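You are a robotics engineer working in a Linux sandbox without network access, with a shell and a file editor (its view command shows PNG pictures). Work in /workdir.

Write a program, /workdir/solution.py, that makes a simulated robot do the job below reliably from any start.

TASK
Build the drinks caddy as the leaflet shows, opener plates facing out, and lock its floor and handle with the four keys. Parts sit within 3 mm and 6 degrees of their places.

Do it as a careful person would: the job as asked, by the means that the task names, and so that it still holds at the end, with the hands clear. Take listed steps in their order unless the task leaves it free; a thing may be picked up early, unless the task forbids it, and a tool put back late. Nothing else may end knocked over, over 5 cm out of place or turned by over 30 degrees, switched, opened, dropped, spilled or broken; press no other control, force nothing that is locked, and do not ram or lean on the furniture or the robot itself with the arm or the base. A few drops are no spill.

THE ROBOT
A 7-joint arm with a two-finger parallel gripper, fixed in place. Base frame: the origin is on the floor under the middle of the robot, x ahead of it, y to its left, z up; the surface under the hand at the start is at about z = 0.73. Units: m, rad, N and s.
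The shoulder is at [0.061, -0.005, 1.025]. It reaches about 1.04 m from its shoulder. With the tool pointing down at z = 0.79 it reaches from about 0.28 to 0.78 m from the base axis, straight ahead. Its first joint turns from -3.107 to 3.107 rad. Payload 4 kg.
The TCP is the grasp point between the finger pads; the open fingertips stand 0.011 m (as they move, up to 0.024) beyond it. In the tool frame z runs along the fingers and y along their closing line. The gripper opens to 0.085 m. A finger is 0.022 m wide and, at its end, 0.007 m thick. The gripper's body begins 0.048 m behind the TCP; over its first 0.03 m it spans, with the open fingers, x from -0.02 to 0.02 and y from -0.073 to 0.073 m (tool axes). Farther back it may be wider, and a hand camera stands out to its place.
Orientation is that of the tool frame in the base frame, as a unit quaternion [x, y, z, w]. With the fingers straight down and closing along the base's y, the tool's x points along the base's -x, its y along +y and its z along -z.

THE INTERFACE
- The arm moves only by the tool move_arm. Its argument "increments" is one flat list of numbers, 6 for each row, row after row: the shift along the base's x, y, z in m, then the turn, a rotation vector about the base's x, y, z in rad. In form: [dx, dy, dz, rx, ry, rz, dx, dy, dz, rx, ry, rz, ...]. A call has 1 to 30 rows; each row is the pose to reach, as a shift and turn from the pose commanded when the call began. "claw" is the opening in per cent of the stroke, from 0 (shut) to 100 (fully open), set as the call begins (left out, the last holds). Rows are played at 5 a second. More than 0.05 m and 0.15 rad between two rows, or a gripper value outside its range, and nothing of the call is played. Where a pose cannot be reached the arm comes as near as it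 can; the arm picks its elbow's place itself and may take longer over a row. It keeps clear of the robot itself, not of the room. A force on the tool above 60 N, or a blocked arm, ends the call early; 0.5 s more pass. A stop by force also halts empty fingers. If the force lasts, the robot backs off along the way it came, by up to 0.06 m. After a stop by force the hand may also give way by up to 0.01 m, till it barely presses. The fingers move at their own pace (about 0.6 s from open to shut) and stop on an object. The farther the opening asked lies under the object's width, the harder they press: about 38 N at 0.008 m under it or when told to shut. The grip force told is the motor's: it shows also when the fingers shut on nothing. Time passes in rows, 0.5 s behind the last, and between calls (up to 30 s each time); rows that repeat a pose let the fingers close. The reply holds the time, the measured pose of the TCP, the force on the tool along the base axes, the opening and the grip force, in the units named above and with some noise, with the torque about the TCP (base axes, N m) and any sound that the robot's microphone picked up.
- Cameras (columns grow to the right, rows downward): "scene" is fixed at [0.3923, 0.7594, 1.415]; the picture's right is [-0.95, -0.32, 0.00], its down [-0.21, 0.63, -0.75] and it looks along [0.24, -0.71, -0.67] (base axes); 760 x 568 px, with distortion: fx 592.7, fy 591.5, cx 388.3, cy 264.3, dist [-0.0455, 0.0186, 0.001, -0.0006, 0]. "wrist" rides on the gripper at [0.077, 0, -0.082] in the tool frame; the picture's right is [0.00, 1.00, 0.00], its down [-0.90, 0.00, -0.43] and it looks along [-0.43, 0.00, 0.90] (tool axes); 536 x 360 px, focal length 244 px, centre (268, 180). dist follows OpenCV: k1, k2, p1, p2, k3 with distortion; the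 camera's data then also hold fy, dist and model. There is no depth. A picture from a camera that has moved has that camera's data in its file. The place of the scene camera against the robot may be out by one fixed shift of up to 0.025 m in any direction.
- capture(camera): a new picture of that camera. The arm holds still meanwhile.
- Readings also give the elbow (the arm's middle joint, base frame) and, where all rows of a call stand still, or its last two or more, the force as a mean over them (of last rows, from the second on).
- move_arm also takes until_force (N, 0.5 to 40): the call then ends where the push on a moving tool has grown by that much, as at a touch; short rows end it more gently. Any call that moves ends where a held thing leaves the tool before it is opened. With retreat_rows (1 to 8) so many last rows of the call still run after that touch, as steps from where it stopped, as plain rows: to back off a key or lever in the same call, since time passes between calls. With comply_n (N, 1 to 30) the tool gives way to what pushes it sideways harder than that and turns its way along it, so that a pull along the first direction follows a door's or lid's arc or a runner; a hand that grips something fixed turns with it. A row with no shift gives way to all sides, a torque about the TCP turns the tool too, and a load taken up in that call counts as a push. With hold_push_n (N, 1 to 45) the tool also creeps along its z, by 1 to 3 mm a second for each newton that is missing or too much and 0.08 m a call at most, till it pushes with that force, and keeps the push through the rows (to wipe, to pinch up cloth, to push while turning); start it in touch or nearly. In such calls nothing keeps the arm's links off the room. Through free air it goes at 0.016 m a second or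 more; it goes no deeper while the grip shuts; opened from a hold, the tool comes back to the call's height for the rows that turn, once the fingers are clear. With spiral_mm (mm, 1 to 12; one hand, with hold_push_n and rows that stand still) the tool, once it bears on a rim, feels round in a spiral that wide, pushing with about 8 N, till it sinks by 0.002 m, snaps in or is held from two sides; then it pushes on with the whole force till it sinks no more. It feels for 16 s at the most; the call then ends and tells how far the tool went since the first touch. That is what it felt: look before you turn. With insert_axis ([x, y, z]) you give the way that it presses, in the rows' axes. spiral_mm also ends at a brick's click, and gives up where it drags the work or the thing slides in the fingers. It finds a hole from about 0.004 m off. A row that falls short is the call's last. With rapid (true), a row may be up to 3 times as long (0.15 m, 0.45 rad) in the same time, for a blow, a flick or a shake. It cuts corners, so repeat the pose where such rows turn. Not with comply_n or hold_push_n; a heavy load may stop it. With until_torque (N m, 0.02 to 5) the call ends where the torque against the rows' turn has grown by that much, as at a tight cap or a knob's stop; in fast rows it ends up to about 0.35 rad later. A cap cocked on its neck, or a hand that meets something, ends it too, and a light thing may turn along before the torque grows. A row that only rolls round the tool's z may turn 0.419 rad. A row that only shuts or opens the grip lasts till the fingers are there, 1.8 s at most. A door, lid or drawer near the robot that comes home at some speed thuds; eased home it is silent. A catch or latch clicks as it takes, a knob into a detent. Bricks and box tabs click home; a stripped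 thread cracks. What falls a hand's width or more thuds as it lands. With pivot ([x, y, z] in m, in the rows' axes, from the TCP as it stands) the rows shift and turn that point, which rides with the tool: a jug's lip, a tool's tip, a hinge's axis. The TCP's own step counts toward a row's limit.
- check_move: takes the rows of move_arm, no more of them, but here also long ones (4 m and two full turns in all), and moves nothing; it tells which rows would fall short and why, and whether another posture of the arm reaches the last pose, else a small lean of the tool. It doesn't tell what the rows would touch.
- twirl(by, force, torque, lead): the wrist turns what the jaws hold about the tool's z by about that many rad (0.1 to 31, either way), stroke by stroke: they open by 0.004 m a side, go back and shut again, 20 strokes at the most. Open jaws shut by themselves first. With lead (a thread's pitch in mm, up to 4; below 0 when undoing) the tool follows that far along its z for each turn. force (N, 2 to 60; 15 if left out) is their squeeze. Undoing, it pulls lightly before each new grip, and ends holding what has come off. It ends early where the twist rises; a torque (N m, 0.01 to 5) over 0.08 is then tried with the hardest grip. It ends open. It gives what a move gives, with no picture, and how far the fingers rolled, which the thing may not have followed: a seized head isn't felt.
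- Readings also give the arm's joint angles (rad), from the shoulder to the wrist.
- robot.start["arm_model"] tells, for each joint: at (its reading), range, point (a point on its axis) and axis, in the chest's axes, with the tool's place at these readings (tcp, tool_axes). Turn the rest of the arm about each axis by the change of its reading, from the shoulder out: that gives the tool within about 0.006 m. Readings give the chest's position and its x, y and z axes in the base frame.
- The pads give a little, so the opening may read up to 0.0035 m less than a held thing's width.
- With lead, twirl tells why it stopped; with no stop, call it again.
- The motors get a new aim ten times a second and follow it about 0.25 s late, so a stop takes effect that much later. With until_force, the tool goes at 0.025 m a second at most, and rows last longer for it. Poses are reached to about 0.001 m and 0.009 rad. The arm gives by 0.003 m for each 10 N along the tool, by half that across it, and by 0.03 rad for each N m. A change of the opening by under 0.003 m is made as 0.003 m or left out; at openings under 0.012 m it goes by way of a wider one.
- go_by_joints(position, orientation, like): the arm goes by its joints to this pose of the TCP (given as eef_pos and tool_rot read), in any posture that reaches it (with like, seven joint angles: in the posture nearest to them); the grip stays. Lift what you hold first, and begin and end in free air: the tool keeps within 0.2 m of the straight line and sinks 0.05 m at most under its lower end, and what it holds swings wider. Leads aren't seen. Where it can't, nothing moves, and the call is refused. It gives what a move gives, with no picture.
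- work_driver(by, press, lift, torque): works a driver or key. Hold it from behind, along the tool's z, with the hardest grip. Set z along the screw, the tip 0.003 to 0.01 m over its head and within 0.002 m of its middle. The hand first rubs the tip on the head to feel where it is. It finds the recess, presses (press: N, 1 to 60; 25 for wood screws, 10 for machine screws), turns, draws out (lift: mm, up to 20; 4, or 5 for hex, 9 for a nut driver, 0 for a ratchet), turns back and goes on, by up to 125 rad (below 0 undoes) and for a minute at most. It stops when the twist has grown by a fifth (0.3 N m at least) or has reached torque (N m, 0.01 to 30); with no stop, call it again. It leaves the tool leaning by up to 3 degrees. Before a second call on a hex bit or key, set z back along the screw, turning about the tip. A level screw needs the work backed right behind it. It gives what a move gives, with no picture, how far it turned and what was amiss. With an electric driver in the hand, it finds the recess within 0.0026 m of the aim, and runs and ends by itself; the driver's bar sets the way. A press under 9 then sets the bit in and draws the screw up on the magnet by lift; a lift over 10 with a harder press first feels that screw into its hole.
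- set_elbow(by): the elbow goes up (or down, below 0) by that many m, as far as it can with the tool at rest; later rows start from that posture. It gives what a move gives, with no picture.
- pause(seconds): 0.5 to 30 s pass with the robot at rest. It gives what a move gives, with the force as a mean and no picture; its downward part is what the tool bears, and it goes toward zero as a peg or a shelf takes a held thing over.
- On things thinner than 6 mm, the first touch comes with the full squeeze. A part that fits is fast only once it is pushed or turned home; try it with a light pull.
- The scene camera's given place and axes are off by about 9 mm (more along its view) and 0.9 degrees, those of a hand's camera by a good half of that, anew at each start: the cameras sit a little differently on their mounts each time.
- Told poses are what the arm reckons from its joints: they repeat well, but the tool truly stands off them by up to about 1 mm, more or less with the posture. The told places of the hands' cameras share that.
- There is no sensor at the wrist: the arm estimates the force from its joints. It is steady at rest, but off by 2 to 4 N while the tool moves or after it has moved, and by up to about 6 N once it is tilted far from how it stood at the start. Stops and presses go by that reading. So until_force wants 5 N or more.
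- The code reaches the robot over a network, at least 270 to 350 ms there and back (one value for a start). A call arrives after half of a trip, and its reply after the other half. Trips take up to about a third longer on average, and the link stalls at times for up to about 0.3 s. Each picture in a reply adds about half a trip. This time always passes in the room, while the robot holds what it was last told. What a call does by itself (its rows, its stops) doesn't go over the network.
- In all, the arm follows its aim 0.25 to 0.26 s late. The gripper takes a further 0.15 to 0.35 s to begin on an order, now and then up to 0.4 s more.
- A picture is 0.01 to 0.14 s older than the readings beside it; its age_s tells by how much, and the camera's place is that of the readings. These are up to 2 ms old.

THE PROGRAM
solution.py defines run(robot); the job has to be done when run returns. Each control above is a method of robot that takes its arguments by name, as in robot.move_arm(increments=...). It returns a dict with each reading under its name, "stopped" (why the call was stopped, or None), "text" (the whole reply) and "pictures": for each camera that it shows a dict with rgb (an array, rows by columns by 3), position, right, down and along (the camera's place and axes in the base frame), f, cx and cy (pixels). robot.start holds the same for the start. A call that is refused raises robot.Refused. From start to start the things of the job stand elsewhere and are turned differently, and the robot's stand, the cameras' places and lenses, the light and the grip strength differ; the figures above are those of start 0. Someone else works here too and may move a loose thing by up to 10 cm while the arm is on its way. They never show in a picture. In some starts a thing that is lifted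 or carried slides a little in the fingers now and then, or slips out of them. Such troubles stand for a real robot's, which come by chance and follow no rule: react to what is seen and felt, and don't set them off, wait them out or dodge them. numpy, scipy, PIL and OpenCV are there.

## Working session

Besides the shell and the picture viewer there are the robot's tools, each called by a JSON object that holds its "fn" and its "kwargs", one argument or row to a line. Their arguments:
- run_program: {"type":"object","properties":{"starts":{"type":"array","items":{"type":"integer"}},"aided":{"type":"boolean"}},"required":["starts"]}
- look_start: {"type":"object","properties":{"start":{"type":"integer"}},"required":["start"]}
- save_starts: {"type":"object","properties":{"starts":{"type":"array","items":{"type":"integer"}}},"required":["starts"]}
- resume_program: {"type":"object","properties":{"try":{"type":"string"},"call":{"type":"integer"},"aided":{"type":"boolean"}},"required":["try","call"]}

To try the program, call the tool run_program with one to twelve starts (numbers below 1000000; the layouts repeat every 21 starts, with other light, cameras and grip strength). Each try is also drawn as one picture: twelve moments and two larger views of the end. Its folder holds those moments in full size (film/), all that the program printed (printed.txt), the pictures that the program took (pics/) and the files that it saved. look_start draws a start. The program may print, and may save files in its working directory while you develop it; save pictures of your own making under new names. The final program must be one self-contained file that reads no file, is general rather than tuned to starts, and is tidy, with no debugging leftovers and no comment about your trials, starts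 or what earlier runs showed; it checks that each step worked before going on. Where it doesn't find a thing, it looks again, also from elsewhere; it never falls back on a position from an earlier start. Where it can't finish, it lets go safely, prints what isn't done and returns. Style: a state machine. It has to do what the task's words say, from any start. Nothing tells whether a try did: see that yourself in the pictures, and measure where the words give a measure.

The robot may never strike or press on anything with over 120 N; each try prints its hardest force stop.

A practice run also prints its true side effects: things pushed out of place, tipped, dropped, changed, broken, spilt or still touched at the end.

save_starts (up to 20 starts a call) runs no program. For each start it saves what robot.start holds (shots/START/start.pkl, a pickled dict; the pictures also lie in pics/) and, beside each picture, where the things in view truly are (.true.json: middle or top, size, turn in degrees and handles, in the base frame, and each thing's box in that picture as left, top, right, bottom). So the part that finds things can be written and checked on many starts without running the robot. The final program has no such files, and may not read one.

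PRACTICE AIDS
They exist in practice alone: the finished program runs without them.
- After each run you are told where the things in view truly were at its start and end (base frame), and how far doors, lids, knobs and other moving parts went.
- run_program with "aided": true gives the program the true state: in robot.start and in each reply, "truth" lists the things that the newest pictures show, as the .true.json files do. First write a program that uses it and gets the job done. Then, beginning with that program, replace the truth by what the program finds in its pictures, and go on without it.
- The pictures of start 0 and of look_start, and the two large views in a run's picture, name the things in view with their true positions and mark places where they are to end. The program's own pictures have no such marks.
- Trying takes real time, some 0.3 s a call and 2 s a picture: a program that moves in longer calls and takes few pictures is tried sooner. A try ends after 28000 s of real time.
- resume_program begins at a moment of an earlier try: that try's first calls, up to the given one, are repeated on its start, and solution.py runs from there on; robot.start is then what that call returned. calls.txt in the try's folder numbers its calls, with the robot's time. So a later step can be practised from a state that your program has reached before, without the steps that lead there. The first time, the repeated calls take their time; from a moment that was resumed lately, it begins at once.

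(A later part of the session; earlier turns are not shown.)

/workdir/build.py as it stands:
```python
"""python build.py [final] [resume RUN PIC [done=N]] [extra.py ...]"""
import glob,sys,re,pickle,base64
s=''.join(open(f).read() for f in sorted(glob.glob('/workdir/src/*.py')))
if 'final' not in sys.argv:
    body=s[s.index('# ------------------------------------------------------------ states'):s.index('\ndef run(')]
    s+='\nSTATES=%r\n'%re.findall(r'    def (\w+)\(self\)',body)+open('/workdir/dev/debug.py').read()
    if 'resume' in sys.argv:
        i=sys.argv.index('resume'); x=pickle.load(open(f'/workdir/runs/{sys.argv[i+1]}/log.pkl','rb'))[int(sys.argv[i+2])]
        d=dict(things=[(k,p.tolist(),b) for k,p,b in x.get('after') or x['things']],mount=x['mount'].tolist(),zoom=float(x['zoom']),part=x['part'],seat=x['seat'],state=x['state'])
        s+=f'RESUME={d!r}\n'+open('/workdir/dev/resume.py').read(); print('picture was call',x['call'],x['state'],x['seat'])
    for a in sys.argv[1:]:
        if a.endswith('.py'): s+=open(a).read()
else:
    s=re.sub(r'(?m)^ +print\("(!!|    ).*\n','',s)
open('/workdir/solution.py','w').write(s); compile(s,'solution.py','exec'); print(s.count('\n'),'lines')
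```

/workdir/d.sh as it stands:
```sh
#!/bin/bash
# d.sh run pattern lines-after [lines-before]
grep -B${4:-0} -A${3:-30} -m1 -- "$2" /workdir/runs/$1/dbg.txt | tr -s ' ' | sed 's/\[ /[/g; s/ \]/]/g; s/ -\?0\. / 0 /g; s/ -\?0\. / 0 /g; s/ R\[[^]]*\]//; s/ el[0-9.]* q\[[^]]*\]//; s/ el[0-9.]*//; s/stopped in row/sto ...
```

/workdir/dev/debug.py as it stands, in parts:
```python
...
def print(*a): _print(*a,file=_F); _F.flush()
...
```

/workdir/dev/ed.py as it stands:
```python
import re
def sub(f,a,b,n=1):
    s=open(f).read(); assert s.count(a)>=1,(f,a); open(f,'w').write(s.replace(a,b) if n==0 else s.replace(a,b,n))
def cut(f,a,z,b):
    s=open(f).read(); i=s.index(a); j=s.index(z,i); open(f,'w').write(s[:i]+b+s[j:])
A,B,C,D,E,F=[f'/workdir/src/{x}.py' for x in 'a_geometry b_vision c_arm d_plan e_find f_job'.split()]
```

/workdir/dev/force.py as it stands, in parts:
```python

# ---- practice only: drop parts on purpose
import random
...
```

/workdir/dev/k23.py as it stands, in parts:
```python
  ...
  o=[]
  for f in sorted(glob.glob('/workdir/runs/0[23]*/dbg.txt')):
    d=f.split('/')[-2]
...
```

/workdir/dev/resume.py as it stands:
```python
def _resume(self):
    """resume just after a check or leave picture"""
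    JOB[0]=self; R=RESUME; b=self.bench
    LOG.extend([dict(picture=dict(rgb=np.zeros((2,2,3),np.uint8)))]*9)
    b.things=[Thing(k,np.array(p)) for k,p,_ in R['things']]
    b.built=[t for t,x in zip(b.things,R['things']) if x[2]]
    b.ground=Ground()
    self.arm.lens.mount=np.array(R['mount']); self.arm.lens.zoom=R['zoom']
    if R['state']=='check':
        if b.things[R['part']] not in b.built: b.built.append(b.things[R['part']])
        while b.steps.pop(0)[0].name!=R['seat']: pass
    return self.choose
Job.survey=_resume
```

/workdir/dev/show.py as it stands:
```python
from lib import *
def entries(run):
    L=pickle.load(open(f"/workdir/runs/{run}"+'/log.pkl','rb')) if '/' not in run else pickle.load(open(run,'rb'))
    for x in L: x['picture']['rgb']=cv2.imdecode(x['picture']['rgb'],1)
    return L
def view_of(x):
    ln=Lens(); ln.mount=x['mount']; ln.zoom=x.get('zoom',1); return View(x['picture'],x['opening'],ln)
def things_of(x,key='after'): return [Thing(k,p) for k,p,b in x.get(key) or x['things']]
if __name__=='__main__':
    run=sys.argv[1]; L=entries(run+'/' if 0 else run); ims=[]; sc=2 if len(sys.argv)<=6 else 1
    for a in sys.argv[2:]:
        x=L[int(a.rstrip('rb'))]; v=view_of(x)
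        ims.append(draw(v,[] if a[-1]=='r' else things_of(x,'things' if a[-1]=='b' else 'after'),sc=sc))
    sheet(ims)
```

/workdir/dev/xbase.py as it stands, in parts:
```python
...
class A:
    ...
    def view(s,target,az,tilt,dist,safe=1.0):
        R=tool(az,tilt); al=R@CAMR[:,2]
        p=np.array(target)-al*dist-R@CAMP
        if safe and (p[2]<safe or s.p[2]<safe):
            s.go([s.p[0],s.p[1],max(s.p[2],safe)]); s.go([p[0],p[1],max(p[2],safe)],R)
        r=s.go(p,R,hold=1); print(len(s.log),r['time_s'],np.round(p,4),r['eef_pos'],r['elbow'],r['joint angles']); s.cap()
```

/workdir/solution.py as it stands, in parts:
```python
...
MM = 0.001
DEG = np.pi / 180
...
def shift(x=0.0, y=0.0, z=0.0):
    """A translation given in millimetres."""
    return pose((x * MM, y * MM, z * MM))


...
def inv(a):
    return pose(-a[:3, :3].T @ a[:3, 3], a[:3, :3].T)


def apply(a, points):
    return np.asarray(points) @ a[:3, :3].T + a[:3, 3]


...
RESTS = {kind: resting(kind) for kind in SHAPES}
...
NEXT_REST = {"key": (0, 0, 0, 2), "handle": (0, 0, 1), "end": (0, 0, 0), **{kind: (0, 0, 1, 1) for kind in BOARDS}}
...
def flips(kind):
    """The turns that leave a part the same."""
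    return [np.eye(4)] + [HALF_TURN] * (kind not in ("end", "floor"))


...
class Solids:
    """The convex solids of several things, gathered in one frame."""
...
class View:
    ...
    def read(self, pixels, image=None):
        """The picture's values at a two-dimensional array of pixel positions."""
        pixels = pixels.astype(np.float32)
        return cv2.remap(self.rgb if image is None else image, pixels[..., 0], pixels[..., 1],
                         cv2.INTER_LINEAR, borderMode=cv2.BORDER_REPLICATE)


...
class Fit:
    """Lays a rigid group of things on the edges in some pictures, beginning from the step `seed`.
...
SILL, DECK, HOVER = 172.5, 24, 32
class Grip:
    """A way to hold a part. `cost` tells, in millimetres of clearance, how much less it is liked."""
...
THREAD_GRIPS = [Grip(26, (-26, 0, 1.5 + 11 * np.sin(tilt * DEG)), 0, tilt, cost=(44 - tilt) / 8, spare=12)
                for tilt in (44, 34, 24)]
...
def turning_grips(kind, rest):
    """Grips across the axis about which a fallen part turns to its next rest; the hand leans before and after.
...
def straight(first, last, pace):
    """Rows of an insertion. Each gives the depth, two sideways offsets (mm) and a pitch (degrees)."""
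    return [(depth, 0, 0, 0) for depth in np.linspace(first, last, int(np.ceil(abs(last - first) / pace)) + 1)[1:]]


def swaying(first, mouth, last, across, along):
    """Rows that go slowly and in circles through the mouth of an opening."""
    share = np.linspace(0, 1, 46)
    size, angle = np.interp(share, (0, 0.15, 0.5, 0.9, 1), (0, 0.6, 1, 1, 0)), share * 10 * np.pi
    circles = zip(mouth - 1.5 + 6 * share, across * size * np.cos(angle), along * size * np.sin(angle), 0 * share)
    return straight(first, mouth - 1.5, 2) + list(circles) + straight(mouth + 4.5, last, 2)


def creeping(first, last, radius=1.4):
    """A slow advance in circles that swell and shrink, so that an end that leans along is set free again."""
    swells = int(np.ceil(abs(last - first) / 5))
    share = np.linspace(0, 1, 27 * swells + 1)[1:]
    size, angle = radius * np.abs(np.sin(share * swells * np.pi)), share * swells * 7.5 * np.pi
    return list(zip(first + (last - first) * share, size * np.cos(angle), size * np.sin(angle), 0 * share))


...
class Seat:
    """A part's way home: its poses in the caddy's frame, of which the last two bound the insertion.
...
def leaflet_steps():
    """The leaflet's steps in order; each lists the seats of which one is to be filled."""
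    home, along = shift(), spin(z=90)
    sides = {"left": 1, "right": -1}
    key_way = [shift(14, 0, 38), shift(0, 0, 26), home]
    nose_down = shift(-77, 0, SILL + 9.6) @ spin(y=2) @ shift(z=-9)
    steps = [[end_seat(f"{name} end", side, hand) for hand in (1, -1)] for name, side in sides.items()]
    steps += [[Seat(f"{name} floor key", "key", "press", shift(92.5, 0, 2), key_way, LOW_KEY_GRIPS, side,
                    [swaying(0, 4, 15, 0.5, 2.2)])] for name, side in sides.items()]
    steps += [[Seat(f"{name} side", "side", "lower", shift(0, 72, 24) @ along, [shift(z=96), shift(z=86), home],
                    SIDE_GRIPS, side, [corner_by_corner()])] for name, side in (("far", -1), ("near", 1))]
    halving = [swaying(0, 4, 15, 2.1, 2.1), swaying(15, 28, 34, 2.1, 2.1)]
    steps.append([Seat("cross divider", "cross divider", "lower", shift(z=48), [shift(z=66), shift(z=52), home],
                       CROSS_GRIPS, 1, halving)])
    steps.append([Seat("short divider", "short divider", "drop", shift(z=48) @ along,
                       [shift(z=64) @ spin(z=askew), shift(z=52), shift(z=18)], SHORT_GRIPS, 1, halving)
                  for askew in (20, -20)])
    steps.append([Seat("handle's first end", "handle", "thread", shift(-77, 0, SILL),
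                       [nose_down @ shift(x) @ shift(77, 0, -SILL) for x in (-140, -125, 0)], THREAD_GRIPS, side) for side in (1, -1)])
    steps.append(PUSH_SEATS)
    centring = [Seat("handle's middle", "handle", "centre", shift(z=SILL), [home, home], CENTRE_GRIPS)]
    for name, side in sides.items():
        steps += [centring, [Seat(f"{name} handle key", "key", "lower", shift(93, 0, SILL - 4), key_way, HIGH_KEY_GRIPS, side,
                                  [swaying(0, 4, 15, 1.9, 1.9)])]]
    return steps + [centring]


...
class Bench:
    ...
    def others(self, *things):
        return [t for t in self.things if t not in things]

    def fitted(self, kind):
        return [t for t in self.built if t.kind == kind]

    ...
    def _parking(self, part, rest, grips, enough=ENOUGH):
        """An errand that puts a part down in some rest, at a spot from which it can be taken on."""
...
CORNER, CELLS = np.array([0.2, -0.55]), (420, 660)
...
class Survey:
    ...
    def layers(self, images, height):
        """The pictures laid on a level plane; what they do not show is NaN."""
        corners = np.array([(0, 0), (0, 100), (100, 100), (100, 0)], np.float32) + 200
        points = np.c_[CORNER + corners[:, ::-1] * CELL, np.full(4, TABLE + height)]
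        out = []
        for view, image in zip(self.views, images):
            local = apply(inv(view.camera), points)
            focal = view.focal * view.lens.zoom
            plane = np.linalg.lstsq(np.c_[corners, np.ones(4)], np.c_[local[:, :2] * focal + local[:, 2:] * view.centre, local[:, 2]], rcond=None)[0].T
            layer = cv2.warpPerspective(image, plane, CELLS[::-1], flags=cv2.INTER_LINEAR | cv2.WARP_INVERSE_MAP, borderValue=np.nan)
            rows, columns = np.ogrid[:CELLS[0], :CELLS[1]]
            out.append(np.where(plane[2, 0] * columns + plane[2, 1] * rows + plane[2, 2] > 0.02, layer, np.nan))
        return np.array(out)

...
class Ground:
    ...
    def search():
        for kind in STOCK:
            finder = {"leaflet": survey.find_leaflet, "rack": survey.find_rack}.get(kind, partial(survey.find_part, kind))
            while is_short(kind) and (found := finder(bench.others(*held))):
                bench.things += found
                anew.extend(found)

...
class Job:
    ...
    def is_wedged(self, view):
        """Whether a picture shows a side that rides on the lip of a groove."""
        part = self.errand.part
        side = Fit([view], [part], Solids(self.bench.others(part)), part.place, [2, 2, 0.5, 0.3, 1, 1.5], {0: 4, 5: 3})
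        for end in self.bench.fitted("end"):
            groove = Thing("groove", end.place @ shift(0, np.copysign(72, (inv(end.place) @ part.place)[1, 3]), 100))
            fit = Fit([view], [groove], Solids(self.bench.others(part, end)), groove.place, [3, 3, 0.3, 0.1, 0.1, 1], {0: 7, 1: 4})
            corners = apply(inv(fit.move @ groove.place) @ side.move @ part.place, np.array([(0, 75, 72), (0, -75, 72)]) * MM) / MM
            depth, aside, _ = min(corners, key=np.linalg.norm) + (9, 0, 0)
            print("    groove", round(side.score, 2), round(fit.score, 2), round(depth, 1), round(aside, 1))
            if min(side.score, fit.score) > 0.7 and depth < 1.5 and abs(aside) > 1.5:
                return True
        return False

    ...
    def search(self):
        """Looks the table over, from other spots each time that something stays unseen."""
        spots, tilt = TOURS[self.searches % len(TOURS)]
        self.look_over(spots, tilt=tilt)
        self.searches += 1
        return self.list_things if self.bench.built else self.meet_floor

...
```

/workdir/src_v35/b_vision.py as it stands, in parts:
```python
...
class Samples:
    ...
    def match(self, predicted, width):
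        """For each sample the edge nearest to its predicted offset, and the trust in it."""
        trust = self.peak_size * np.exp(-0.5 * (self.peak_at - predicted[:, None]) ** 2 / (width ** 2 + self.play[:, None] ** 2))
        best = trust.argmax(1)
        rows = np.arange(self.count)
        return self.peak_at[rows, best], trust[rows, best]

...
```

```bash
cd /workdir && grep -l "truth floor" runs/03*/dbg.txt runs/02[5-9]*/dbg.txt | sed 's/_start.*//' | uniq -c; cat > dev/k30.py <<'EOF'
import re,glob,sys,numpy as np,collections
R=collections.defaultdict(list)
for f in sorted(sum((glob.glob(f'/workdir/runs/{p}*/dbg.txt') for p in sys.argv[1:]),[])):
    step=None; last=''
    for l in open(f):
        if l.startswith('== '): step=l[3:].split(':')[0]
        m=re.match(r'  (\w+)$',l)
        if m: last=m[1]
        if 'truth floor' in l and last in('check','inspect'):
            for k,x,y,z in re.findall(r'(side|cross divider|short divider|end|handle)\[(-?\d+), (-?\d+), (-?\d+)\]',l):
                x,y,z=int(x),int(y),int(z)
                if k=='side': k+='+' if y>0 else '-'
                if k=='end': k+='+' if x>0 else '-'
                R[(step if last=='check' else 'END',k)].append((x,y,z))
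for k,v in R.items():
    if len(v)>5: v=np.array(v); print(k,len(v),v.mean(0).round(1),v.std(0).round(1),v[:,0].min(),v[:,0].max())
EOF
python dev/k30.py 02[5-9] 03 | grep -v "park\|site" | head -60
```

```text
      1 runs/031
      7 runs/032
      8 runs/033
      6 runs/029
('left end', 'end+') 21 [77.5 -0.1  0. ] [0.6 0.7 0. ] 77 79
('right end', 'end+') 18 [77.2  0.3  0. ] [0.4 0.7 0. ] 77 78
('right end', 'end-') 18 [-78.3  -0.4   0. ] [1.  0.5 0. ] -80 -77
('left floor key', 'end+') 18 [77.6  0.4  0. ] [0.5 0.7 0. ] 77 78
('left floor key', 'end-') 18 [-76.9  -0.4   0. ] [0.4 0.6 0. ] -78 -76
('right floor key', 'end+') 18 [77.1  0.5  0. ] [0.3 0.7 0. ] 77 78
('right floor key', 'end-') 18 [-77.7  -0.3   0. ] [0.6 0.6 0. ] -79 -77
('far side', 'end+') 16 [77.3  0.2  0. ] [0.5 0.9 0. ] 77 78
('far side', 'end-') 16 [-78.1  -0.1   0. ] [0.2 0.7 0. ] -79 -78
('far side', 'side-') 16 [  0.4 -72.2  24. ] [1.2 0.4 0. ] -2 3
('near side', 'end+') 14 [78.   0.1  0. ] [0.5 0.6 0. ] 77 79
('near side', 'side+') 14 [ 0.8 71.8 24. ] [1.1 0.4 0. ] -1 3
('near side', 'end-') 14 [-78.   -0.4   0. ] [0.4 0.6 0. ] -79 -77
('near side', 'side-') 14 [  0.4 -72.   24. ] [0.6 0.4 0. ] -1 1
('cross divider', 'end+') 11 [78.1  0.1  0. ] [0.3 0.9 0. ] 78 79
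('cross divider', 'side+') 11 [ 0.  71.8 24. ] [0.9 0.6 0. ] -2 1
('cross divider', 'cross divider') 11 [ 0.5 -0.3 48. ] [0.8 0.4 0. ] -1 2
('cross divider', 'end-') 11 [-78.2  -0.3   0. ] [0.4 0.7 0. ] -79 -78
('cross divider', 'side-') 11 [  0.5 -72.2  24. ] [1.  0.6 0. ] -1 2
('short divider', 'end+') 11 [78.3 -0.2  0. ] [0.4 0.9 0. ] 78 79
('short divider', 'side+') 11 [ 1.2 71.4 24. ] [0.7 0.5 0. ] 0 2
('short divider', 'cross divider') 11 [ 1.4 -0.9 48. ] [0.6 0.7 0. ] 0 2
('short divider', 'end-') 11 [-78.2  -0.5   0. ] [0.4 0.5 0. ] -79 -78
('short divider', 'side-') 11 [  1.  -72.6  24. ] [0.6 0.5 0. ] 0 2
('short divider', 'short divider') 11 [ 1.1 -0.7 48. ] [0.8 0.7 0. ] -1 2
("handle's first end", 'end+') 10 [78.4 -0.5  0. ] [0.5 0.8 0. ] 78 79
("handle's first end", 'side-') 10 [  1.1 -72.7  24. ] [0.9 0.5 0. ] -1 2
("handle's first end", 'cross divider') 10 [ 1.6 -0.7 48. ] [1.3 0.6 0. ] -2 3
("handle's first end", 'end-') 10 [-78.   -0.3   0. ] [0.6 0.5 0. ] -79 -77
("handle's first end", 'side+') 10 [ 1.4 71.3 24. ] [1.3 0.5 0. ] -2 3
("handle's first end", 'short divider') 10 [ 1.4 -0.7 48. ] [1.3 0.6 0. ] -2 3
("handle's first end", 'handle') 10 [-61.6  -0.3 172. ] [46.9  0.8  0. ] -79 79
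```

```bash
cd /workdir && W=150 ./d.sh 035_start329 "!! retry the near side" 14 22; echo; W=150 ./d.sh 035_start322 "== short divider" 60 | tail -48
```

```text
[170] picture 41
slid? 0.6 0.9 [-1.3 0.1 8.4 0.0 2.5 0.0]
refit_hold side x1 score 0.9 n133 off [-1.3 0.1 8.4 0.0 2.5 0.0]
refit floor x6 score 0.9 n673 off [-0.1 -0.0 -0.2 0.0 -0.0 0.0]
[171] 333s m1 [-0.1 2.3 8.2 -2.6 0.1 0.0] -> [0.4798, 0.2547, 0.9205] F[-0.8, 1.2, -1.1] w8.2 
[172] 334s m1 [0.0 -0.4 0.0 0 0 0.] -> [0.4798, 0.2548, 0.9203] F[-0.7, 1.0, -1.1] w8.2 
[173] picture 42
slid? 0.8 0.8 [-0. 0.0 -0.0 0.0 0.0 0.0]
refit_hold side x1 score 0.8 n134 off [-0. 0.0 -0.0 0.0 0.0 0.0]
refit floor x6 score 0.9 n661 off [0.2 0.2 -0.3 0 -0.0 -0.0]
[174] 336s m1 [-0.3 0.0 0.0 0 0 -0.] -> [0.4792, 0.254, 0.9204] F[-0.9, 1.7, -0.9] w8.2 
insert
[175] 342s m30 [-2.2 2.7 -8.5 -3.9 0.3 -0.] u15 -> [0.4774, 0.257, 0.9116] F[0.3, 1.8, -0.7] w8.2 
[176] 349s m30 [1.7 5.3 -7.8 -0.0 0.0 0.0] u15 -> [0.4793, 0.2622, 0.9046] F[-0.1, 1.6, -1.1] w8.2 
[177] 356s m30 [0.6 -0.0 -4.1 0.0 0.0 -0.] u15 -> [0.4791, 0.2619, 0.8989] F[-0.4, 2.0, -1.5] w8.2 
[178] 360s m13 [-0.1 -7.9 -9.2 4.0 -0.3 -0.0] u15 -> [0.4794, 0.256, 0.8932] F[0.4, 4.4, 4.6] w8.2 
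[179] picture 43
slid? 0.7 0.8 [0.9 0.1 3.1 0.0 -2.6 0.0]
refit_hold side x1 score 0.7 n126 off [-0.0 0.0 0 0.0 -0.0 -0.0]
gone [27.5 26.5] of 26.5
[180] 363s m16 [0. 0 -59. 0 0 0.] u15 -> [0.479, 0.2577, 0.8624] F[-1.6, 1.7, 2.8] w8.2 stop 10: force
gone [58.3 57.1] of 79.5
!! retry the near side does not go in
[181] 365s m8 [0.3 -3.4 57.9 0.5 0.1 -0.2] -> [0.4797, 0.2547, 0.9202] F[0.3, 0.9, -1.8] w8.2 
[182] 366s m1 [-0.1 -0.1 0.0 0 -0.0 -0.0] -> [0.4797, 0.2547, 0.9199] F[0.1, 1.0, -1.4] w8.2 
align
[183] picture 44
slid? 0.6 0.7 [3.7 0 7.1 -0.0 -20. 0.1]
refit_hold side x1 score 0.6 n135 off [0.0 -0.4 0.0 0.1 0.0 0.1]
refit floor x6 score 0.9 n657 off [-1.5 0.7 -0.2 0 -0.0 -0.2]
!! retry the side keeps sliding in the fingers
reseat
[184] 370s m5 [0.9 0.5 139.4 0.0 0.2 0.2] -> [0.4805, 0.2547, 1.0598] F[-0.8, 0.7, -1.0] w8.2 
[185] 373s m12 [23.9 -235.3 -0.0 -0.4 -0.2 -82.4] -> [0.5048, 0.0192, 1.0592] F[-0.2, 1.4, 0.2] w8.2 
[186] picture 45
slid? 0.5 0.8 [6.3 0.3 0.4 0.0 -31.5 -0.0]
refit_hold side x1 score 0.8 n127 off [6.3 0.3 0.4 0.0 -31.5 -0.0]

carry
[243] 489s m7 [-0.1 -0.5 208.7 -0.0 0 -0.] -> [0.657, -0.2201, 1.0419] F[-1.7, -0.1, -1.6] w5.9 
[244] 492s m13 [-84.6 359.6 0 0.1 0.2 85.7] -> [0.5729, 0.1392, 1.0422] F[0.0, 0.0, -2.5] w5.9 
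[245] picture 60
slid? 0.8 0.8 [-0.0 0.0 0 0 0 -0.0]
refit_hold short divider x1 score 0.8 n95 off [-0.0 0.0 0 0 0 -0.0]
[246] 495s m5 [-0.1 0.1 -140.0 0.0 -0.0 -0.0] -> [0.5731, 0.1399, 0.9009] F[-0.9, 0.7, -1.7] w5.9 
align
[247] picture 61
slid? 0.9 0.9 [-0.0 -0.0 0 -0.0 0.0 0.0]
refit_hold short divider x1 score 0.9 n88 off [-0.0 -0.0 0 -0.0 0.0 0.0]
refit floor x8 score 0.8 n735 off [0.3 0.7 1.0 0.0 0.0 -0.1]
[248] 498s m3 [4.7 0.9 -11.7 -0.0 -0.0 -20.2] -> [0.5774, 0.1413, 0.8891] F[-1.1, -0.9, -0.6] w5.9 
[249] 499s m1 [-0.0 -0.4 0.3 0 0 0.] -> [0.5769, 0.1414, 0.8902] F[-1.1, -0.6, -1.1] w5.9 
insert
[250] 506s m30 [-2.0 0.1 -6.1 0 0 0.] u15 -> [0.5758, 0.1413, 0.8837] F[2.0, 0.0, -2.6] w5.9 
[251] 511s m22 [1.9 -0.2 -8.8 -0.0 0.0 0.] u15 -> [0.5767, 0.1411, 0.8752] F[-0.9, -0.4, -0.8] w5.9 
[252] 518s m30 [2.1 0.4 -14.6 0.0 -0.0 -0.0] u15 -> [0.5783, 0.1405, 0.8635] F[-4.1, -0.2, 6.3] w5.9 
[253] 523s m23 [-2.0 -0.5 -4.4 0 0 0.] u15 -> [0.5783, 0.1409, 0.8631] F[-2.8, 1.8, 12.2] w5.9 
!! retry the short divider does not go in
[254] 525s m5 [0. 0 34. 0 0 -0.] -> [0.5771, 0.1404, 0.8904] F[0.6, 0.6, -2.6] w5.9 
[255] 526s m1 [0.0 0.1 -0.1 0.0 -0.0 -0.0] -> [0.5771, 0.1405, 0.8899] F[0.6, 0.7, -2.7] w5.9 
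reseat
[256] 528s m6 [-0.1 -0.1 159.9 -0.0 0.2 0.0] -> [0.577, 0.1406, 1.0504] F[-0.8, 0.6, -2.9] w5.9 
[257] 536s m30 [-100.1 -222.5 -0.1 1.4 -1.6 137.0] -> [0.477, -0.0819, 1.0493] F[-0.5, 2.3, -1.7] w5.9 
[258] 536s m1 [-3.3 -7.4 0.1 -1.4 -0.4 -7.3] -> [0.4736, -0.0889, 1.0508] F[0.2, 2.7, -0.3] w5.9 
[259] picture 62
slid? 0.9 0.9 [0.0 0.0 3.9 0.0 1.3 -0.0]
refit_hold short divider x1 score 0.9 n95 off [0.0 0.0 0.0 0 0 -0.0]
[260] 540s m8 [0.0 -0.1 -228.2 -0.0 0.0 -0.0] -> [0.474, -0.0895, 0.8214] F[-2.6, 0.0, 0.2] w5.9 
[261] 543s m30 [0. 0 -41.8 0 0 0.] u7 -> [0.4733, -0.0902, 0.792] F[-1.5, 1.3, 2.2] w5.9 stop 15: force
[262] 545s m1 [0. 0 0 0 0 0.] c18 -> [0.474, -0.0892, 0.792] F[-0.7, 0.9, 1.3] w14.8 
[263] picture 63
refit short divider x1 score 0.9 n157 off [-0.1 1.3 -0.3 0 0 -0.5]
[264] 547s m1 [0. 0 0 0 0 0.] c0 -> [0.474, -0.0892, 0.7921] F[-0.7, 0.8, 1.2] w5.9 
lift
[265] 548s m3 [0. 0 35. 0 0 -0.] -> [0.4733, -0.0895, 0.8273] F[-0.4, 0.2, -1.4] w5.9 
carry
[266] 551s m8 [0. 0.4 217.1 -0.1 0.2 -0.3] -> [0.4733, -0.0891, 1.0446] F[-1.6, 1.0, -1.0] w5.9 
[267] 558s m30 [87.0 202.7 -0.0 -7.0 0.2 -138.5] -> [0.5606, 0.1144, 1.0439] F[-2.7, -0.2, -2.8] w5.9 
[268] 559s m4 [11.5 26.7 0.1 2.9 -4.5 29.1] -> [0.573, 0.14, 1.0446] F[-0.8, -2.8, -2.1] w5.9 
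[269] picture 64
slid? 0.9 0.9 [0. 0.0 0.0 0.0 0.0 0.0]
refit_hold short divider x1 score 0.9 n93 off [0. 0.0 0.0 0.0 0.0 0.0]
[270] 562s m5 [-0.3 0.1 -140.0 -0.0 -0.0 0.1] -> [0.5724, 0.1404, 0.9037] F[0.5, 0.0, -1.7] w5.9 
align
[271] picture 65
slid? 0.8 0.9 [-2.2 -0.1 7.1 0 -6.3 -0.0]
```

```bash
cd /workdir && W=150 ./d.sh 035_start322 "\[271\] picture" 32; cd dev; OMP_NUM_THREADS=1 python show.py 035_start322 61 65 66 2>&1 | tail -2
```

```text
[271] picture 65
slid? 0.8 0.9 [-2.2 -0.1 7.1 0 -6.3 -0.0]
refit_hold short divider x1 score 0.8 n86 off [-0.0 -0.0 0.0 0 0 0.0]
refit floor x8 score 0.8 n707 off [-0.1 0.2 1.0 -0.0 0.0 -0.1]
[272] 564s m3 [5.1 0.4 -11.8 -0.0 0 -20.0] -> [0.5776, 0.1404, 0.8923] F[-1.7, -0.5, -2.3] w5.9 
insert
[273] 571s m30 [-2.0 0.1 -6.1 0 0 0.] u15 -> [0.5756, 0.1416, 0.8865] F[0.2, 0.6, -1.1] w5.9 
[274] 576s m22 [1.9 -0.3 -9. -0.1 0.0 -0.1] u15 -> [0.5771, 0.1403, 0.8767] F[-1.0, -1.2, -1.7] w5.9 
[275] 583s m30 [2.1 0.6 -14.3 -0.0 0 0.0] u15 -> [0.5786, 0.1411, 0.8671] F[-3.2, -0.5, 5.8] w5.9 
[276] 588s m23 [-2.0 -0.5 -4.4 0 0 0.] u15 -> [0.5783, 0.1424, 0.8658] F[-0.5, 0.7, 10.2] w5.9 
!! retry the short divider does not go in
[277] 590s m5 [0. 0 34. 0 0 0.] -> [0.5772, 0.1405, 0.8923] F[-1.2, -1.5, -1.5] w5.9 
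[278] 591s m1 [0.0 0.0 -0.0 0.0 0 0.0] -> [0.577, 0.1406, 0.8921] F[-1.5, -1.4, -1.5] w5.9 
align
[279] picture 66
slid? 0.9 0.9 [-0. 0.0 0.0 0 0 0.0]
refit_hold short divider x1 score 0.9 n64 off [-0. 0.0 0.0 0 0 0.0]
refit floor x8 score 0.9 n668 off [0.1 0.3 0.8 -0.0 0.0 -0.2]
[280] 593s m1 [0.8 0.2 0.0 0 0 -0.] -> [0.578, 0.1412, 0.893] F[-1.2, -1.1, -1.2] w5.9 
insert
[281] 600s m30 [-2.0 0.1 -6.1 0 0 0.] u15 -> [0.5761, 0.1419, 0.8866] F[2.3, 0.5, -3.1] w5.9 
[282] 605s m22 [2.0 -0.3 -8.9 0.0 0.0 0.0] u15 -> [0.5782, 0.1409, 0.8775] F[-0.8, -0.9, -1.6] w5.9 
[283] 612s m30 [1.9 0.5 -14.5 0.0 0 0.0] u15 -> [0.579, 0.1407, 0.8629] F[-3.0, -1.7, -2.6] w5.9 
[284] 617s m23 [-1.7 -0.3 -4.4 0.0 -0.0 0.] u15 -> [0.5784, 0.1407, 0.8588] F[-0.3, 0.0, -2.1] w5.9 
gone [33.4] of 27.5
release
[285] 618s m1 [0. 0 0 0 0 0.] c18 -> [0.5784, 0.1407, 0.8588] F[-0.3, -0.1, -1.9] w14.8 
[286] 620s m4 [0. 0 40. 0 0 -0.] -> [0.5783, 0.1409, 0.8988] F[0.2, -1.1, -2.3] w14.8 
check
[287] picture 67
refit floor x8 score 0.9 n670 off [1. -1.0 0.6 0 -0.0 0.4]
seated 0.9 0.9 86 [-0.2 0 -2. 0 0 -0.]
choose
```

View /workdir/pics/a.png

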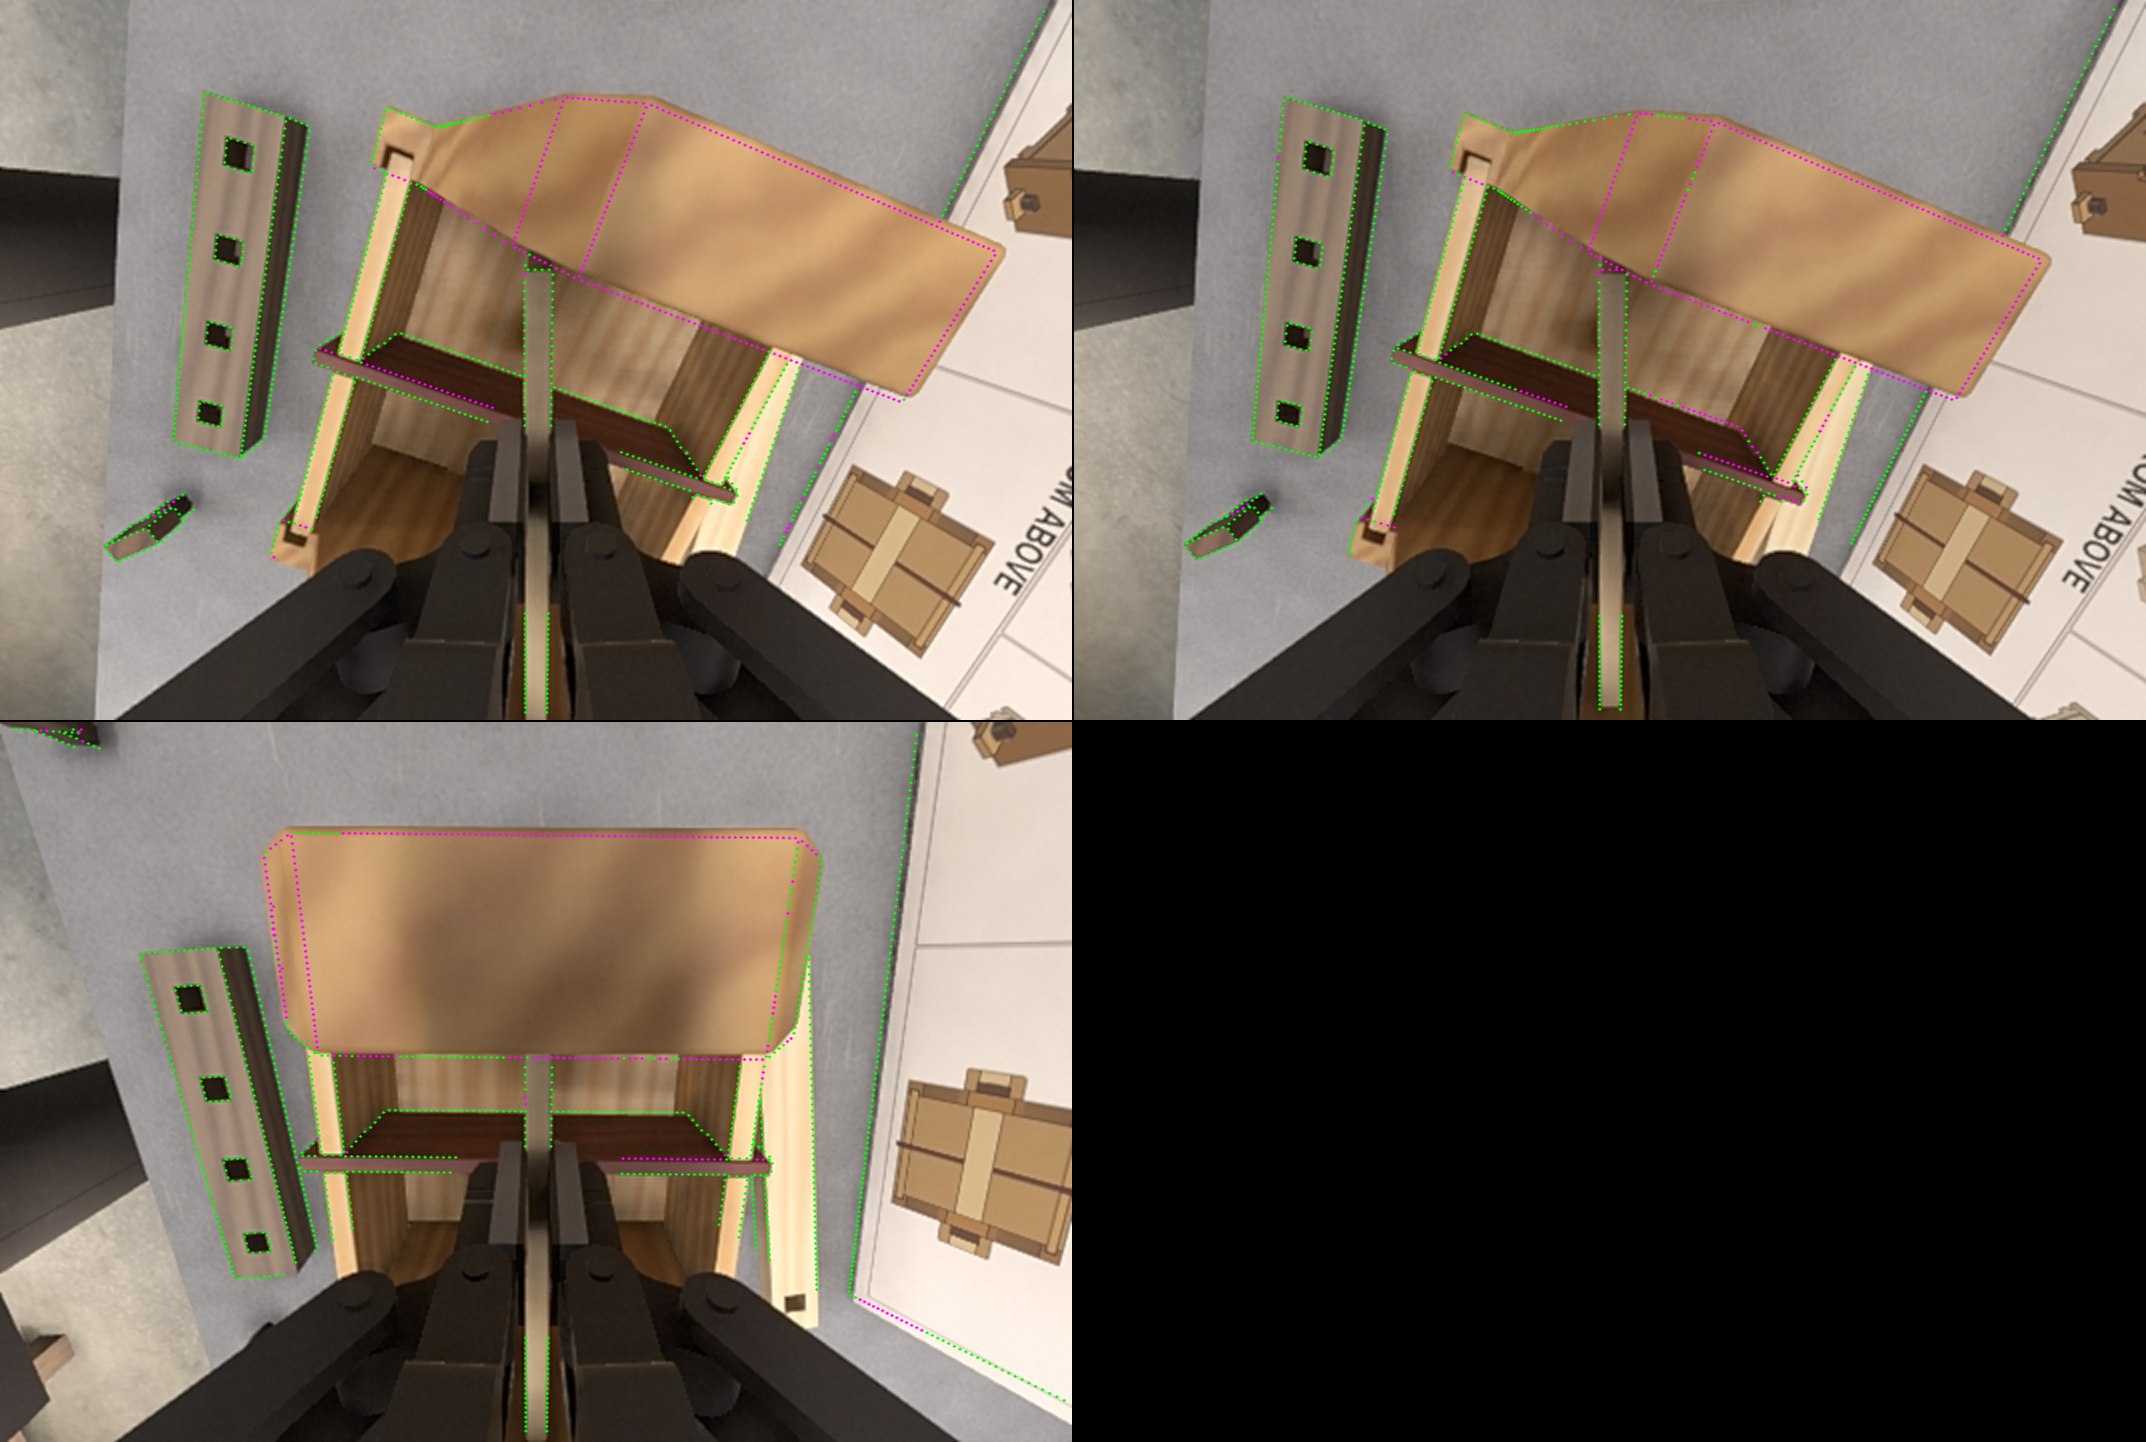

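```bash
cd /workdir && awk 'length>130 {print FILENAME":"FNR": "$0}' src/*.py
```

```text
src/a_geometry.py:273:     return min(np.arccos(np.clip((RESTS[thing.kind][rest] @ flip)[2, :3] @ thing.place[2, :3], -1, 1)) for flip in flips(thing.kind)) / DEG
src/d_plan.py:73:             grips += [Grip(high[1] - low[1], tip, toward, tilt * sense, cost=(abs(tilt - 45) + 30 - inset) / 6, spare=12, frame=frame)
src/d_plan.py:87:                 point = np.r_[np.roll((along * size[1 - axis], 0), 1 - axis), max(1.5 + 11 * np.sin(abs(tilt) * DEG), size[2] - 24)]
src/d_plan.py:171:                        [nose_down @ shift(x) @ shift(77, 0, -SILL) for x in (-140, -125, 0)], THREAD_GRIPS, side) for side in (1, -1)])
src/d_plan.py:296:                     errand = (rest and self._parking(part, NEXT_REST[part.kind][rest], turning_grips(part.kind, rest), max(enough, 0.5))
src/e_find.py:7: STOCK = {"leaflet": 1, "rack": 2, "end": 2, "side": 2, "cross divider": 1, "short divider": 1, "handle": 1, "key block": 1, "key": 4}
src/e_find.py:114:             plane = np.linalg.lstsq(np.c_[corners, np.ones(4)], np.c_[local[:, :2] * focal + local[:, 2:] * view.centre, local[:, 2]], rcond=None)[0].T
src/e_find.py:115:             layer = cv2.warpPerspective(image, plane, CELLS[::-1], flags=cv2.INTER_LINEAR | cv2.WARP_INVERSE_MAP, borderValue=np.nan)
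src/e_find.py:237:         seeds = [stepped(place @ centre, np.r_[0, 0, 0.01, place[:3, 1] * a * DEG + place[:3, 2] * b * DEG]) for place in places for a, b in tips]
src/e_find.py:246:             print("      try", kind, round(rating, 2), round(fit.score, 2), fit.count, round(sunk), thing.place[:3, 3], thing.place[2, :3])
src/f_job.py:259:             fit = Fit([view], riders, Solids(self.bench.others(*riders)), self.bench.frame, [3, 0.2, 0.2, 0.03, 0.03, 0.03], {0: 5})
src/f_job.py:307:             fit = Fit([view], [groove], Solids(self.bench.others(part, end)), groove.place, [3, 3, 0.3, 0.1, 0.1, 1], {0: 7, 1: 4})
src/f_job.py:308:             corners = apply(inv(fit.move @ groove.place) @ side.move @ part.place, np.array([(0, 75, 72), (0, -75, 72)]) * MM) / MM
```

```bash
cd /workdir/dev && cat > e28.py <<'EOF'
from ed import *
s=open(A).read()
open(A,'w').write('''"""Builds the drinks caddy in the order of its leaflet.

The hand camera finds the parts, and models of their edges are laid on its pictures to measure them.
`Job` is the state machine. It surveys the table, and then goes round

    choose -> approach -> take -> lift -> carry -> align -> insert -> release -> check

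for each step: two ends, two floor keys, two sides, two dividers, the handle and its two keys.
The ends and the handle have states of their own for going in. Whatever goes amiss leads to
`recover`, which backs out, so that the table is surveyed anew and the work taken up from there.

Poses are 4 x 4 matrices in metres; sizes and offsets are in millimetres, and most angles in degrees.
"""

'''+s)
sub(A,'''    return min(np.arccos(np.clip((RESTS[thing.kind][rest] @ flip)[2, :3] @ thing.place[2, :3], -1, 1)) for flip in flips(thing.kind)) / DEG
''','''    cosine = max((RESTS[thing.kind][rest] @ flip)[2, :3] @ thing.place[2, :3] for flip in flips(thing.kind))
    return np.arccos(np.clip(cosine, -1, 1)) / DEG
''')
sub(D,'''            grips += [Grip(high[1] - low[1], tip, toward, tilt * sense, cost=(abs(tilt - 45) + 30 - inset) / 6, spare=12, frame=frame)
''','''            cost = (abs(tilt - 45) + 30 - inset) / 6
            grips += [Grip(high[1] - low[1], tip, toward, tilt * sense, cost=cost, spare=12, frame=frame)
''')
sub(D,'''                point = np.r_[np.roll((along * size[1 - axis], 0), 1 - axis), max(1.5 + 11 * np.sin(abs(tilt) * DEG), size[2] - 24)]
''','''                height = max(1.5 + 11 * np.sin(abs(tilt) * DEG), size[2] - 24)
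                point = np.r_[np.roll((along * size[1 - axis], 0), 1 - axis), height]
''')
sub(D,'''    steps.append([Seat("handle's first end", "handle", "thread", shift(-77, 0, SILL),
                       [nose_down @ shift(x) @ shift(77, 0, -SILL) for x in (-140, -125, 0)], THREAD_GRIPS, side) for side in (1, -1)])
''','''    threading = [nose_down @ shift(x) @ shift(77, 0, -SILL) for x in (-140, -125, 0)]
    steps.append([Seat("handle's first end", "handle", "thread", shift(-77, 0, SILL), threading, THREAD_GRIPS, side)
                  for side in (1, -1)])
''')
sub(D,'''                    errand = (rest and self._parking(part, NEXT_REST[part.kind][rest], turning_grips(part.kind, rest), max(enough, 0.5))
''','''                    then = NEXT_REST[part.kind][rest]
                    errand = (rest and self._parking(part, then, turning_grips(part.kind, rest), max(enough, 0.5))
''')
sub(E,'''STOCK = {"leaflet": 1, "rack": 2, "end": 2, "side": 2, "cross divider": 1, "short divider": 1, "handle": 1, "key block": 1, "key": 4}
''','''STOCK = {"leaflet": 1, "rack": 2, "end": 2, "side": 2, "cross divider": 1, "short divider": 1, "handle": 1,
         "key block": 1, "key": 4}
''')
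sub(E,'''            focal = view.focal * view.lens.zoom
            plane = np.linalg.lstsq(np.c_[corners, np.ones(4)], np.c_[local[:, :2] * focal + local[:, 2:] * view.centre, local[:, 2]], rcond=None)[0].T
            layer = cv2.warpPerspective(image, plane, CELLS[::-1], flags=cv2.INTER_LINEAR | cv2.WARP_INVERSE_MAP, borderValue=np.nan)
''','''            rays = np.c_[local[:, :2] * view.focal * view.lens.zoom + local[:, 2:] * view.centre, local[:, 2]]
            plane = np.linalg.lstsq(np.c_[corners, np.ones(4)], rays, rcond=None)[0].T
            layer = cv2.warpPerspective(image, plane, CELLS[::-1], flags=cv2.INTER_LINEAR | cv2.WARP_INVERSE_MAP,
                                        borderValue=np.nan)
''')
sub(E,'''place[:3, 2] * b * DEG]) for place in places for a, b in tips]''','''place[:3, 2] * b * DEG])
                 for place in places for a, b in tips]''')
sub(F,'''            fit = Fit([view], riders, Solids(self.bench.others(*riders)), self.bench.frame, [3, 0.2, 0.2, 0.03, 0.03, 0.03], {0: 5})
''','''            others = Solids(self.bench.others(*riders))
            fit = Fit([view], riders, others, self.bench.frame, [3, 0.2, 0.2, 0.03, 0.03, 0.03], {0: 5})
''')
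sub(F,'''            fit = Fit([view], [groove], Solids(self.bench.others(part, end)), groove.place, [3, 3, 0.3, 0.1, 0.1, 1], {0: 7, 1: 4})
            corners = apply(inv(fit.move @ groove.place) @ side.move @ part.place, np.array([(0, 75, 72), (0, -75, 72)]) * MM) / MM
            depth, aside, _ = min(corners, key=np.linalg.norm) + (9, 0, 0)
''','''            others = Solids(self.bench.others(part, end))
            fit = Fit([view], [groove], others, groove.place, [3, 3, 0.3, 0.1, 0.1, 1], {0: 7, 1: 4})
            depth, aside, _ = min(apply(inv(fit.move @ groove.place), corners) / MM, key=np.linalg.norm) + (9, 0, 0)
''')
sub(F,'''        for end in self.bench.fitted("end"):
            groove =''','''        corners = apply(side.move @ part.place, np.array([(0, 75, 72), (0, -75, 72)]) * MM)
        for end in self.bench.fitted("end"):
            groove =''')
cut(D,'def swaying(','def creeping(','''def swaying(first, mouth, last, across, along):
    """Rows that go slowly and in circles through the mouth of an opening; as they die away, they centre it."""
    share = np.linspace(0, 1.2, 54)
    size, angle = np.interp(share, (0, 0.15, 0.5, 0.9, 1.2), (0, 0.6, 1, 1, 0)), share * 10 * np.pi
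    depth = mouth - 1.5 + 6 * np.minimum(share, 1)
    circles = zip(depth, across * size * np.cos(angle), along * size * np.sin(angle), 0 * share)
    return straight(first, mouth - 1.5, 2) + list(circles) + straight(mouth + 4.5, last, 2)


''')
EOF
python e28.py && cd .. && python build.py && cat > dev/k31.py <<'EOF'
"""where real slips happened: travel since the grasp"""
import re,glob,numpy as np
for f in sorted(glob.glob('/workdir/runs/0[23]*/dbg.txt')):
    L=open(f).read().split('\n')
    if 'FORCED' in '\n'.join(L) or 'force.py' in open(f.replace('dbg.txt','solution.py')).read()[-3000:] or 'practice only' in open(f.replace('dbg.txt','solution.py')).read()[-3000:] and 'wedge' not in open(f.replace('dbg.txt','solution.py')).read()[-900:]: continue
    for i,l in enumerate(L):
        if l.startswith('== '): step=l[3:].split(':')[0]
        m=re.search(r'\] (\d+)s move .*-> \[(.*?)\]',l)
        if m:
            t,p=int(m[1]),np.array(eval(m[2]))
            if ' c0 ' in l: t0,p0=t,p
            if 'held thing' in l: print(f.split('/')[-2],step,t-t0,((p-p0)*1000).round())
EOF
python dev/k31.py
```

```text
2418 lines
022_start118 left floor key 4 [ 99. -57.  60.]
022_start119 left floor key 5 [ 20. 100. 118.]
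022_start123 left handle key 6 [-64. -76. 227.]
022_start124 key's spot on the table 1 [ 0.  0. 35.]
022_start126 handle's spot on the table 2 [-1.  1. 35.]
023_start133 handle's first end 4 [ -7.   2. 259.]
023_start135 cross divider 2 [-1. -0. 56.]
024_start145 right floor key 7 [ -65. -228.  240.]
024_start147 far side 3 [-25. -18. 149.]
024_start148 right end 4 [-1.  0. 75.]
031_start302 key's spot on the table 0 [0. 0. 0.]
031_start302 handle's first end 1 [-0.  0. 35.]
031_start302 left handle key 3 [-13. -14. 123.]
034_start312 key's spot on the table 5 [-28.  48.  35.]
034_start313 near side 56 [  37. -438.  130.]
034_start313 near side 56 [-13. -60. 150.]
034_start313 cross divider 0 [0. 0. 0.]
035_start322 handle's first end 2 [ 0. -0. 36.]
035_start338 near side 3 [-2.  0. 40.]
```

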